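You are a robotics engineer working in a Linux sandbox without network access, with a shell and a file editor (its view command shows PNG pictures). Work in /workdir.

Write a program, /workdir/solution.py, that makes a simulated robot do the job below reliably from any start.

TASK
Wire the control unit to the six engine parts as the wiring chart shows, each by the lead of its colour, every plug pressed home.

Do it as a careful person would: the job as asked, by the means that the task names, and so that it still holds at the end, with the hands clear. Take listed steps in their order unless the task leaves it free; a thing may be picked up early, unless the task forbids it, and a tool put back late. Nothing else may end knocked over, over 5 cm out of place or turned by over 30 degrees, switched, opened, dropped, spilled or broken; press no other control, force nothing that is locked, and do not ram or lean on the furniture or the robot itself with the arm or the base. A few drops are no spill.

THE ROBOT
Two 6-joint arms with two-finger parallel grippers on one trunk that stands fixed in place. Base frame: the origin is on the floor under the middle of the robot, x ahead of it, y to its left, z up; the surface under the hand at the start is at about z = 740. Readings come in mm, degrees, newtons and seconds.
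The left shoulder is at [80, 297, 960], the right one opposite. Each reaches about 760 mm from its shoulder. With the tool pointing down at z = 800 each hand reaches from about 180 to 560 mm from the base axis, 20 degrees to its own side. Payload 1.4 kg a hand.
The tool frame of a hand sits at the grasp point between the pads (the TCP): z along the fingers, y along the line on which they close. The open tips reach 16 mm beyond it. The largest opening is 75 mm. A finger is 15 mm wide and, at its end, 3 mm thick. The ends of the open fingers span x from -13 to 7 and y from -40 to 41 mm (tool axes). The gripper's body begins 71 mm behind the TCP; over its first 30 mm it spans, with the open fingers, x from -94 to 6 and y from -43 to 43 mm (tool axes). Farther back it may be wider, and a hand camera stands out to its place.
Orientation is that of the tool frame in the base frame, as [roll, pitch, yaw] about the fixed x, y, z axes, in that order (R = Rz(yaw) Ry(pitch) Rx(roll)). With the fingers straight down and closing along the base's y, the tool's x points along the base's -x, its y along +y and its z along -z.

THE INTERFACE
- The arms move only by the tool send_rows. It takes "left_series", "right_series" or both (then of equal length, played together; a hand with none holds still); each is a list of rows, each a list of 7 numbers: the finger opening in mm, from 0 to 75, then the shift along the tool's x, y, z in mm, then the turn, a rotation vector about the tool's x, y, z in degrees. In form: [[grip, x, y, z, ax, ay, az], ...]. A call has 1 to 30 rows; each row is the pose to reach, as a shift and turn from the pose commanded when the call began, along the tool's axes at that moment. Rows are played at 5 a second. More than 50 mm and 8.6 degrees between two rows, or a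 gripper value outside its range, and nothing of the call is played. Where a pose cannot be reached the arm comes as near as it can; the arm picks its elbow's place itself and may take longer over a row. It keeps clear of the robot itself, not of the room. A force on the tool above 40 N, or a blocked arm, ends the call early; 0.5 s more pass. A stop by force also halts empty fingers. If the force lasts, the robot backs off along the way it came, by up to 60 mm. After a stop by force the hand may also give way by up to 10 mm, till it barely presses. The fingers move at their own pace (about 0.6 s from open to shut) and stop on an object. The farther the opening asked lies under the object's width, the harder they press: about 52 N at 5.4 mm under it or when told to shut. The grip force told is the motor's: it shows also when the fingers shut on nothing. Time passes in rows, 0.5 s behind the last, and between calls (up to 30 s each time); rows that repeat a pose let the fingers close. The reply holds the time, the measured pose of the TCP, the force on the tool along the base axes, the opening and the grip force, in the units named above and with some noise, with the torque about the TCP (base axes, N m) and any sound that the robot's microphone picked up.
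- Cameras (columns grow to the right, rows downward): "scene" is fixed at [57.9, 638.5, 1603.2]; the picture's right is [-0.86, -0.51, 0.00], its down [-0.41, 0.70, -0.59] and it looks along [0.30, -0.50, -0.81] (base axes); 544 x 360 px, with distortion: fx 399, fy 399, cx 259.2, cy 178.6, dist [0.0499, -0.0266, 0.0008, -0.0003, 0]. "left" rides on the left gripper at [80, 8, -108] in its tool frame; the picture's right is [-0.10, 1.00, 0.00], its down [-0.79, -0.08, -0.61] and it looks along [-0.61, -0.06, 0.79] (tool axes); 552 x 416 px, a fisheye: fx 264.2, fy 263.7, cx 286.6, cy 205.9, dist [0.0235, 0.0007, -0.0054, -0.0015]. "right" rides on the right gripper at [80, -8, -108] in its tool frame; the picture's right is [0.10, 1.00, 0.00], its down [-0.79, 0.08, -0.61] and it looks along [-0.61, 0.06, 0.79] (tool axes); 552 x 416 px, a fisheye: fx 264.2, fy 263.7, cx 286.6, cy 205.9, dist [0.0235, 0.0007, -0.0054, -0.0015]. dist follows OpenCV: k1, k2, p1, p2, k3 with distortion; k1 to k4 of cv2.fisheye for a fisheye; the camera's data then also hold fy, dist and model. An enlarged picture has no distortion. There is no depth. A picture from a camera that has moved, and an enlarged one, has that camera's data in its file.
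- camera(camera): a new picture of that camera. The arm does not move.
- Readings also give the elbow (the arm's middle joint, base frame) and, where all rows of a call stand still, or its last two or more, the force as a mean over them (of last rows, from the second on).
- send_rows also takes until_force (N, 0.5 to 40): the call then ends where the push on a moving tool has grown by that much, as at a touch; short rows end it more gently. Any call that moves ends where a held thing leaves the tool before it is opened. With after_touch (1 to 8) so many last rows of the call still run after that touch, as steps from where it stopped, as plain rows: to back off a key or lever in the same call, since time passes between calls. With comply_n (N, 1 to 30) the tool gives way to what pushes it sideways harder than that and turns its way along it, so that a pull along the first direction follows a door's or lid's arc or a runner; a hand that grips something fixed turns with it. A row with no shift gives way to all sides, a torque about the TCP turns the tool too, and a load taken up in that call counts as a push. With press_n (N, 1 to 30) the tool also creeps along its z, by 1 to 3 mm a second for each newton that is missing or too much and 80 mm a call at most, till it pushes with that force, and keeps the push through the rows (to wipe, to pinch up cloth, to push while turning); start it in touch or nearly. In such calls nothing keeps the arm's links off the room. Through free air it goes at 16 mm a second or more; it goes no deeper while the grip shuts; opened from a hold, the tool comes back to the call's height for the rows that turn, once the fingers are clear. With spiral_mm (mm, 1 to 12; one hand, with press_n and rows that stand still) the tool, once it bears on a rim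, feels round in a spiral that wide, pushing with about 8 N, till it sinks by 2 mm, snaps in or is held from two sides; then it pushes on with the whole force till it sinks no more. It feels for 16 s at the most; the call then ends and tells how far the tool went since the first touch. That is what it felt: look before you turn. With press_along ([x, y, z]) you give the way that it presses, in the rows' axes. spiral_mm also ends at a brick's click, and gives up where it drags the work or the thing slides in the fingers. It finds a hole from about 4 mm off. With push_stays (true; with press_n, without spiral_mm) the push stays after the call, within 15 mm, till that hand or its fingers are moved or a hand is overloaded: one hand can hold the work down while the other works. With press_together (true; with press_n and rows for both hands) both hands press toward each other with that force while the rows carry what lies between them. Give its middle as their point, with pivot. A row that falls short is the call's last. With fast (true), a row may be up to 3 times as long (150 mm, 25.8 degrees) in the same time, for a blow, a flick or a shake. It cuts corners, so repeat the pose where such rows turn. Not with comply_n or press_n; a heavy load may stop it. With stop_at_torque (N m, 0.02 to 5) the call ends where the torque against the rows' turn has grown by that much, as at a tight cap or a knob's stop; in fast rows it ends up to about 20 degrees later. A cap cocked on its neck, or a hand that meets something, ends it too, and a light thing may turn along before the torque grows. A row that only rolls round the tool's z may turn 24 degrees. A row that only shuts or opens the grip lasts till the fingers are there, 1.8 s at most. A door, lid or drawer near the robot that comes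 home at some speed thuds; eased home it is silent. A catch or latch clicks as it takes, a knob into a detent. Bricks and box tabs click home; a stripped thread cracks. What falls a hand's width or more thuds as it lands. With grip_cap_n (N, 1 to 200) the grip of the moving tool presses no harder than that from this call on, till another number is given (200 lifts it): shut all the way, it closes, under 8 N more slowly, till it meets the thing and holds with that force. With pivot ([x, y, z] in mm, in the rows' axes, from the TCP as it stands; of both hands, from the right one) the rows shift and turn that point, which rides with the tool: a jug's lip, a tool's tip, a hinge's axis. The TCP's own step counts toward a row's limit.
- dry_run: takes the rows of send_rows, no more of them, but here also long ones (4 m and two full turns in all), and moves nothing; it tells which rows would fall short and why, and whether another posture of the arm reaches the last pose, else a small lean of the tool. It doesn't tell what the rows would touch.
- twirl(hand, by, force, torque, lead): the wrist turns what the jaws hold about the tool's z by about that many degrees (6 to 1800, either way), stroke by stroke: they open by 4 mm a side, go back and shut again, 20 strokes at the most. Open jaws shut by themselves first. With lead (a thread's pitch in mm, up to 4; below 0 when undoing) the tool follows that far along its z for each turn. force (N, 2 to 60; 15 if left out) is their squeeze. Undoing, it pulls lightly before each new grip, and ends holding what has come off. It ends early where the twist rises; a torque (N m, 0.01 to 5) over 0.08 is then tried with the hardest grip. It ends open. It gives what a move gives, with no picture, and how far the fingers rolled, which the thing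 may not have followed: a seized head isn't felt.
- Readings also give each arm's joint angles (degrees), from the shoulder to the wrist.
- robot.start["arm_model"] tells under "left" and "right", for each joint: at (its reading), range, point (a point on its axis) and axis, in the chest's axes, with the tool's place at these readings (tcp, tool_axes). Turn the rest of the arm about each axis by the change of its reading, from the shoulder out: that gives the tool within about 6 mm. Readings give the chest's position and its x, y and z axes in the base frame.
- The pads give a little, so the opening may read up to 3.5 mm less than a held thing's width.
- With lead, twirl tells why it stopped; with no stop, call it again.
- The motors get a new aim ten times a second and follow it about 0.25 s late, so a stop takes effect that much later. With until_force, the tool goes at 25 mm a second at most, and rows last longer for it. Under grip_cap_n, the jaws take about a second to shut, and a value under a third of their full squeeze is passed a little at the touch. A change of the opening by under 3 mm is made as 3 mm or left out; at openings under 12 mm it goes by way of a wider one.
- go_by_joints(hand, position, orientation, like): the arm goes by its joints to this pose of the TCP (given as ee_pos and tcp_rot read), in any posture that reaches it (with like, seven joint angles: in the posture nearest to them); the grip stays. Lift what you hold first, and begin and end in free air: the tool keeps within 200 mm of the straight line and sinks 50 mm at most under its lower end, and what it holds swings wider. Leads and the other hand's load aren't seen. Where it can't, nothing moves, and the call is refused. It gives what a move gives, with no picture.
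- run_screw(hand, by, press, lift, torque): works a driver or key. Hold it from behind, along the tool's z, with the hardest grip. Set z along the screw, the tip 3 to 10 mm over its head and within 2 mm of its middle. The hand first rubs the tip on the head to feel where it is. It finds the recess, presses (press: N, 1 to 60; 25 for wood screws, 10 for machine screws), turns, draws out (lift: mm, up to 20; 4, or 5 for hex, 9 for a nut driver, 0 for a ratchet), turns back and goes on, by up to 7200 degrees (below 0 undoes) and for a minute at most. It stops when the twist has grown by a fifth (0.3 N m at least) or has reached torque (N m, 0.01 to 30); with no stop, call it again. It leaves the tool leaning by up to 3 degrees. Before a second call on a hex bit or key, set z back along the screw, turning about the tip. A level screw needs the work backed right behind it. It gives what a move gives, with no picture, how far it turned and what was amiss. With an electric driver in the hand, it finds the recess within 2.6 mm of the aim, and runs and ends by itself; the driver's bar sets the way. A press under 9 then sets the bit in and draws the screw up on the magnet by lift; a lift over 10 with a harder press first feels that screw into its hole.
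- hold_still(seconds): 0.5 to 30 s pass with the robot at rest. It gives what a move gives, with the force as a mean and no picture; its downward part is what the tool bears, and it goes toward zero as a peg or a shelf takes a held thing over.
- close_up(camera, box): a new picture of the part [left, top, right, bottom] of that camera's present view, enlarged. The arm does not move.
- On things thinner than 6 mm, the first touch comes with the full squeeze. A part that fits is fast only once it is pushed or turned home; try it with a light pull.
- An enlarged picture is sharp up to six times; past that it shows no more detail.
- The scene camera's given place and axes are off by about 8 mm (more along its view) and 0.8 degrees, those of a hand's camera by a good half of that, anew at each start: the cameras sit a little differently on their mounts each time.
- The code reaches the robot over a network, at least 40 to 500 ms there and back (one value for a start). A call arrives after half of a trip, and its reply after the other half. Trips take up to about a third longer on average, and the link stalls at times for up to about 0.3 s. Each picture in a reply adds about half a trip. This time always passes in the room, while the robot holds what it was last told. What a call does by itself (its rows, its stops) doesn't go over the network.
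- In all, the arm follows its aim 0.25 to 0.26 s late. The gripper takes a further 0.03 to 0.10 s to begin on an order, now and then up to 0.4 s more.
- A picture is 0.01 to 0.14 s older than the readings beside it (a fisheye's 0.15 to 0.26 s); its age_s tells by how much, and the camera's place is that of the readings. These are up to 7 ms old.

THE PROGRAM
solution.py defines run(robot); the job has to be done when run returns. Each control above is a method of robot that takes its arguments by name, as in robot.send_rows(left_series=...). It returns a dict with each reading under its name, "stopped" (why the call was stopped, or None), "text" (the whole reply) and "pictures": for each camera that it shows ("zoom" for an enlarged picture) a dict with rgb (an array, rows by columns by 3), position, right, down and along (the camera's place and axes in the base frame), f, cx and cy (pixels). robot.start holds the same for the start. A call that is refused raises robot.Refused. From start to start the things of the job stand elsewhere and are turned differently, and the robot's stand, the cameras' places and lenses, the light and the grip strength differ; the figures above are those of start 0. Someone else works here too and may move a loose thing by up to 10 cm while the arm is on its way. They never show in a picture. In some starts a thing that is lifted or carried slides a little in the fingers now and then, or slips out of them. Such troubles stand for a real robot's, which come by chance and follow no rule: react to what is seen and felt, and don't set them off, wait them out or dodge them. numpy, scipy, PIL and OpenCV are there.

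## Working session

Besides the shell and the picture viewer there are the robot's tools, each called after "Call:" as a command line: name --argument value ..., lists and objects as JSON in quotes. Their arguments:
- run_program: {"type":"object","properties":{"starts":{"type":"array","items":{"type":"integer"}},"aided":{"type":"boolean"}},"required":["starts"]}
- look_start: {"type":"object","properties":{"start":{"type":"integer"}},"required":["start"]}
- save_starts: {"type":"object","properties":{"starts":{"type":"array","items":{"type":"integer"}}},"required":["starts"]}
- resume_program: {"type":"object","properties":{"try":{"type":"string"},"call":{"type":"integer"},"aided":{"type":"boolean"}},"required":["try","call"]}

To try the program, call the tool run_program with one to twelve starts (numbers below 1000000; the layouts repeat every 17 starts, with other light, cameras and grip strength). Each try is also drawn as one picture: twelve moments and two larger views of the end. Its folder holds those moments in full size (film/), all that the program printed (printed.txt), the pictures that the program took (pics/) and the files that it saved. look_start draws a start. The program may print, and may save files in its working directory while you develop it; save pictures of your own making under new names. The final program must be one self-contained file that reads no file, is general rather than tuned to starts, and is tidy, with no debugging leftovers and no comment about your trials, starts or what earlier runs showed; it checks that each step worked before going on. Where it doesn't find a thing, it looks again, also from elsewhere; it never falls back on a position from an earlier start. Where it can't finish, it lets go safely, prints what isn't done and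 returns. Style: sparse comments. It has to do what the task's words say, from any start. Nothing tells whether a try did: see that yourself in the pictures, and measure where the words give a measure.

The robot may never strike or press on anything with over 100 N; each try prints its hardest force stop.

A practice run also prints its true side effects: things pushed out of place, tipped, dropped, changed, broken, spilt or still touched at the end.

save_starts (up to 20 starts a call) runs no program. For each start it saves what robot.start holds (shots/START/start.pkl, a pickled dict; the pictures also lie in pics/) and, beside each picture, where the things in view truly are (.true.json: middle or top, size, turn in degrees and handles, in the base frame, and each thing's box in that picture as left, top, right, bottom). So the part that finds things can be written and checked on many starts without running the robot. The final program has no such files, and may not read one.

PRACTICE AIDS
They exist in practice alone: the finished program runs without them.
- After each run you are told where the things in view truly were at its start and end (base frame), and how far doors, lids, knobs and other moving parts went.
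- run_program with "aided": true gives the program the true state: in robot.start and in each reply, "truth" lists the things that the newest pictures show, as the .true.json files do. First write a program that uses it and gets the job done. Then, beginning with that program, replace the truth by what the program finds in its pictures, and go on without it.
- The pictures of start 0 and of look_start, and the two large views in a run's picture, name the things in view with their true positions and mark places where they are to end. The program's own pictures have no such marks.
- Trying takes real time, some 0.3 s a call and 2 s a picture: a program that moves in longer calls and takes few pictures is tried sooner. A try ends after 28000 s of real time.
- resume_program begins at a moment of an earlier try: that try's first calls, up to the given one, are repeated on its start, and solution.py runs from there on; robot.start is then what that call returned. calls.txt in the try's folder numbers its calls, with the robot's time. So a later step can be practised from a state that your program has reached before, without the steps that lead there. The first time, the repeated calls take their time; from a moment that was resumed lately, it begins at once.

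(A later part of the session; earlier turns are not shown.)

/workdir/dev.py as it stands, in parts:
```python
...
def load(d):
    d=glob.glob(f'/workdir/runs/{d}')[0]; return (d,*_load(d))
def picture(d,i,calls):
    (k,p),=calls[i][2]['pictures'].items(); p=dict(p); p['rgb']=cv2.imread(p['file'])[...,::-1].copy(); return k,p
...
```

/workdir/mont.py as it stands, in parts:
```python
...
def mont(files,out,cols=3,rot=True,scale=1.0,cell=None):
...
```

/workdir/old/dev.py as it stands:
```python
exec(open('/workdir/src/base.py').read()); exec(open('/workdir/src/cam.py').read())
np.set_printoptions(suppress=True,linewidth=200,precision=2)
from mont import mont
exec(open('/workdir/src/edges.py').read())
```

View /workdir/runs/020_start1/film.png

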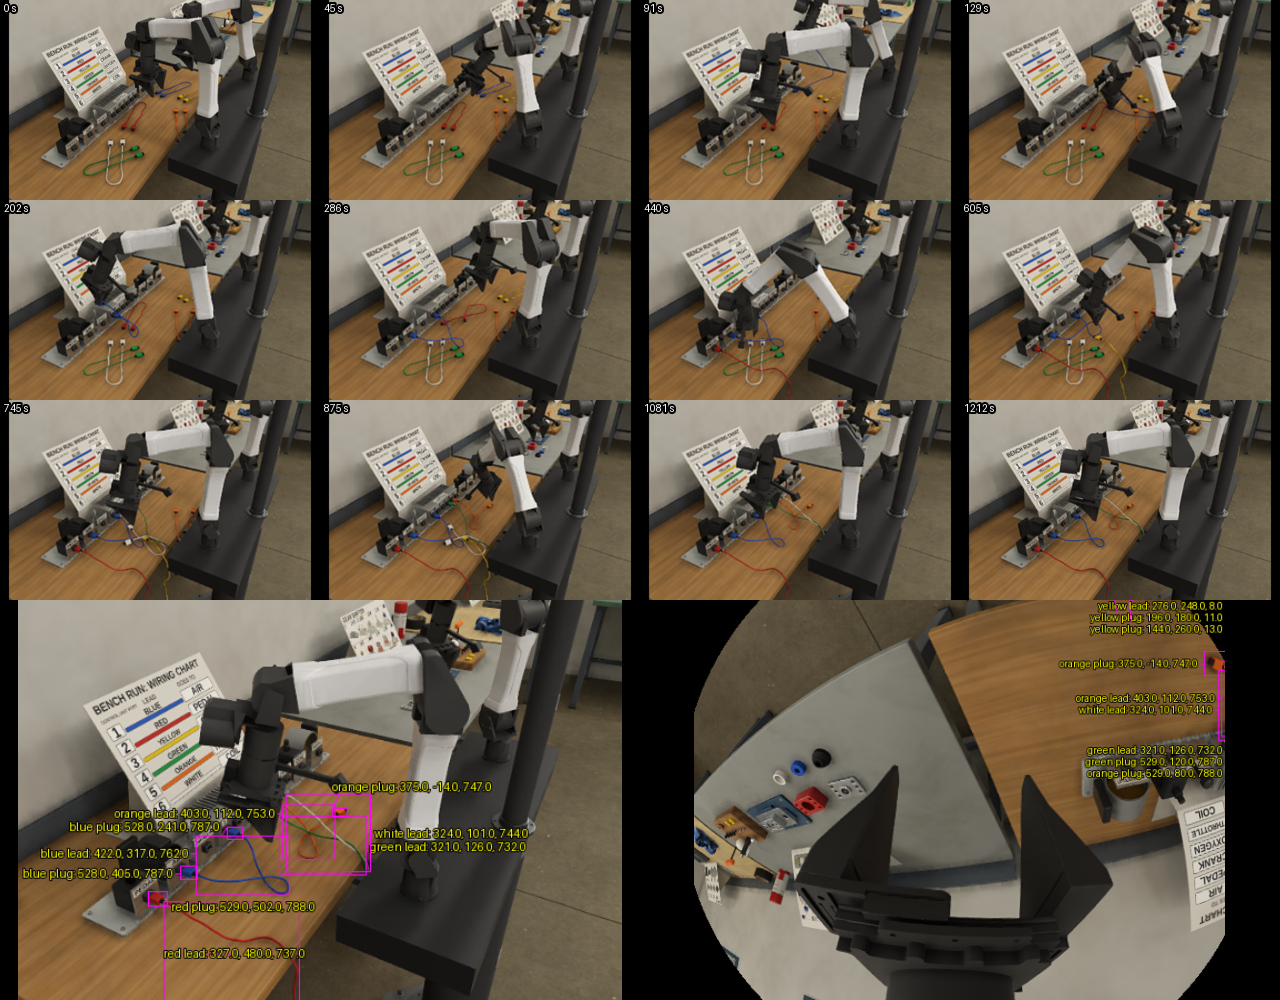

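```bash
cd /workdir && ls runs/020_start1 runs/020_start1/film; cat mont.py; sed -n 1,12p runs/020_start1/calls.txt; sed -n '/^\[6[0-9]\]/,$p' runs/020_start5/out.txt | head -52 | cut -c1-130
```

```text
runs/020_start1:
calls.txt
film
film.png
log.pkl
out.txt
pics
printed.txt
solution.py

runs/020_start1/film:
00_0s.png
01_45s.png
02_91s.png
03_129s.png
04_202s.png
05_286s.png
06_440s.png
07_605s.png
08_745s.png
09_875s.png
10_1081s.png
11_1212s.png
import cv2,numpy as np,sys
def mont(files,out,cols=3,rot=True,scale=1.0,cell=None):
    ims=[]
    for f in files:
        im=cv2.imread(f) if isinstance(f,str) else f
        if rot and not (isinstance(f,str) and 'scene' in f): im=im[::-1,::-1].copy()
        if scale!=1: im=cv2.resize(im,None,fx=scale,fy=scale,interpolation=cv2.INTER_AREA if scale<1 else cv2.INTER_CUBIC)
        if isinstance(f,str): cv2.putText(im,f.split('/')[-1][:-4],(3,14),0,0.5,(0,255,255),1)
        ims.append(im)
    H=max(i.shape[0] for i in ims); W=max(i.shape[1] for i in ims)
    rows=(len(ims)+cols-1)//cols
    o=np.zeros((H*rows,W*cols,3),np.uint8)
    for k,i in enumerate(ims): o[k//cols*H:k//cols*H+i.shape[0],k%cols*W:k%cols*W+i.shape[1]]=i
    cv2.imwrite(out,o)
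if __name__=='__main__':
    import glob
    d=sys.argv[1]; cols=int(sys.argv[2]); sc=float(sys.argv[3])
    fs=[f for n in sys.argv[4:] for f in sorted(glob.glob(f'{d}/pics/{int(n):03d}_*.png'))]
    mont(fs,'v/m.png',cols,scale=sc)
1 2.3 s send_rows
2 5.1 s send_rows
3 6.0 s go_by_joints
4 6.2 s camera
5 9.9 s close_up
6 12.4 s send_rows
7 12.6 s camera
8 15.5 s send_rows
9 15.7 s camera
10 20.7 s send_rows
11 20.9 s camera
12 24.6 s send_rows
[62] held 0.61 0.71 [ 1.82 -0.07 -1.04  0.02 -2.01  0.1 ] 18.6
[62] bench 0.96 [-0.7   0.78 -1.25 -0.15  0.53  0.03]
[62] nose [-31.84   1.86   1.64] [ 0.11 -2.73  0.28] [-3.1  2.6  0. ]
[64] held 0.62 0.69 [ 1.46 -0.06 -0.66 -0.01 -0.37  0.07] 18.6
[64] bench 0.93 [-0.02 -0.09 -0.47 -0.15  0.4  -0.15]
[64] nose [-20.41  -1.     0.8 ] [-0.16 -3.47  0.45] [-2.7  2.5  0.2]
[66] held 0.64 0.7 [-0.15 -0.02  0.    0.12  0.08  0.01] 18.6
[66] bench 0.95 [ 0.32  0.25 -0.1  -0.12  0.45 -0.02]
[66] nose [-12.42  -1.14   0.32] [-0.1  -3.35  0.46] [-5.7  5.4  0.2]
[68] held 0.64 0.63 [ 0.22  0.02 -0.03  0.03 -0.15 -0.02] 18.6
[68] bench 0.97 [-0.43 -0.43  0.09 -0.06  0.65  0.11]
[68] nose [-3.33 -0.75 -0.58] [-0.12 -3.47  0.43] [-3.7  4.9  0.1]
[69] touch [ 1.12  1.41 -0.82]
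[70] press 5 [5.66 3.33 0.87] [-8.5  3.6  0.9] 
[71] held 0.65 0.83 [ 0.86 -0.06 -0.48 -0.16 -0.4   0.06] 18.6
[71] bench 0.96 [2.19 2.37 0.4  0.02 0.33 0.34]
[71] nose [ 5.56  2.71 -0.37] [-0.06 -4.14  0.92] [-8.5  3.6  0.9]
[72] press 3 [-4.88 -1.72 -3.22] [ 1.6 -1.7  0.6] 
[78] held 0.7 0.75 [-1.57  0.1   0.78  0.12  0.77  0.01] 18.6
[78] bench 0.97 [-2.09 -2.41 -0.18 -0.09  0.51  0.08]
[78] nose [-34.18   2.44  -0.14] [0.23 0.57 0.16] [-2.6  3.3  0.4]
[80] held 0.66 0.63 [ 0.34 -0.03 -0.18 -0.02 -0.15 -0.03] 18.6
[80] bench 0.97 [-0.11  0.33 -0.19 -0.15  0.58 -0.04]
[80] nose [-22.95  -1.02   0.07] [0.17 0.45 0.22] [-3.3  3.8 -0.6]
[82] held 0.62 0.71 [ 0.37  0.03 -0.2  -0.04 -0.07  0.22] 18.6
[82] bench 0.91 [-0.1  -0.12 -0.18 -0.06  0.53  0.1 ]
[82] nose [-10.97  -0.61   0.75] [0.06 0.44 0.33] [-2.8  4.  -0.1]
[84] held 0.64 0.71 [-0.31 -0.02  0.18  0.07 -0.02 -0.23] 18.6
[84] bench 0.95 [ 0.13  0.12 -0.04 -0.15  0.59  0.01]
[84] nose [-5.05  0.01 -0.98] [0.09 0.44 0.2 ] [-4.2  5.7  0.3]
[85] touch [ 1.74 -1.67  0.52]
[86] press 5 [4.48 2.26 1.39] [-8.3  1.8  0.4] 
[87] held 0.63 0.69 [ 0.51 -0.01 -0.25 -0.02 -0.19  0.07] 18.6
[87] bench 0.97 [2.07 1.97 0.48 0.   0.35 0.25]
[87] nose [ 4.75 -1.13  1.44] [ 0.19 -0.12  0.44] [-8.3  1.8  0.4]
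[88] press 22.0 [-1.54 -1.88  0.2 ] [-3.8  2.9  0. ] 
[89] held 0.63 0.69 [ 0.17  0.   -0.08 -0.1  -0.02  0.04] 18.6
[89] bench 0.96 [-1.93 -1.64 -0.3  -0.07  0.51  0.12]
[89] nose [ 4.81 -1.82  0.86] [-0.12  1.41 -0.13] [-3.8  2.9  0. ]
[90] press 28.0 [ 0.79  0.29 -0.63] [ 2.3 -3.1 -0.2] 
[91] held 0.63 0.72 [ 0.23 -0.03 -0.13  0.03 -0.07  0.02] 18.6
[91] bench 0.95 [ 0.47 -0.38  0.78 -0.13  0.52  0.15]
[91] nose [ 4.97 -1.09 -1.36] [ 0.42  2.45 -0.27] [ 2.3 -3.1 -0.2]
Traceback (most recent call last):
  File "solution.py", line 1540, in run
    _run(_REC)
    ~~~~^^^^^^
  File "solution.py", line 1481, in run
    Job(robot).work()
    ~~~~~~~~~~~~~~~^^
  File "solution.py", line 1467, in work
    self.advance(colour)
```

```bash
cd /workdir && which gcc cc g++ clang tcc; python3 -c "import numba" 2>&1 | tail -1; cat > pics.py <<'E'
"""pics.py RUN cols scale calls... : montage of the last picture at or before each call number (w123 = wide only)"""
from dev import *
d,start,calls=load(sys.argv[1]); ims=[]
for a in sys.argv[4:]:
    kinds=('camera',) if a[0]=='w' else ('camera','close_up'); n=int(a.lstrip('w'))
    i=max(i for i in range(min(n,len(calls))) if calls[i][0] in kinds)
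    k,p=picture(d,i,calls); im=p['rgb'][...,::-1]
    if k!='scene': im=im[::-1,::-1]
    s=float(sys.argv[3])*416/im.shape[0]; im=cv2.resize(im,None,fx=s,fy=s,interpolation=cv2.INTER_AREA if s<1 else cv2.INTER_CUBIC)
    cv2.putText(im,f'{i+1} {calls[i][1]["camera"][0]}',(3,14),0,.5,(0,255,255),2); ims.append(im)
mont(ims,'v/m.png',int(sys.argv[2]),rot=False)
E
python3 pics.py 020_start1 3 0.85 w148 w178 w193 w224 w275 w340 w369 w391 w462
```

```text
ModuleNotFoundError: No module named 'numba'which: no gcc in (/usr/local/sbin:/usr/local/bin:/usr/sbin:/usr/bin:/sbin:/bin)
which: no cc in (/usr/local/sbin:/usr/local/bin:/usr/sbin:/usr/bin:/sbin:/bin)
which: no g++ in (/usr/local/sbin:/usr/local/bin:/usr/sbin:/usr/bin:/sbin:/bin)
which: no clang in (/usr/local/sbin:/usr/local/bin:/usr/sbin:/usr/bin:/sbin:/bin)
which: no tcc in (/usr/local/sbin:/usr/local/bin:/usr/sbin:/usr/bin:/sbin:/bin)
```

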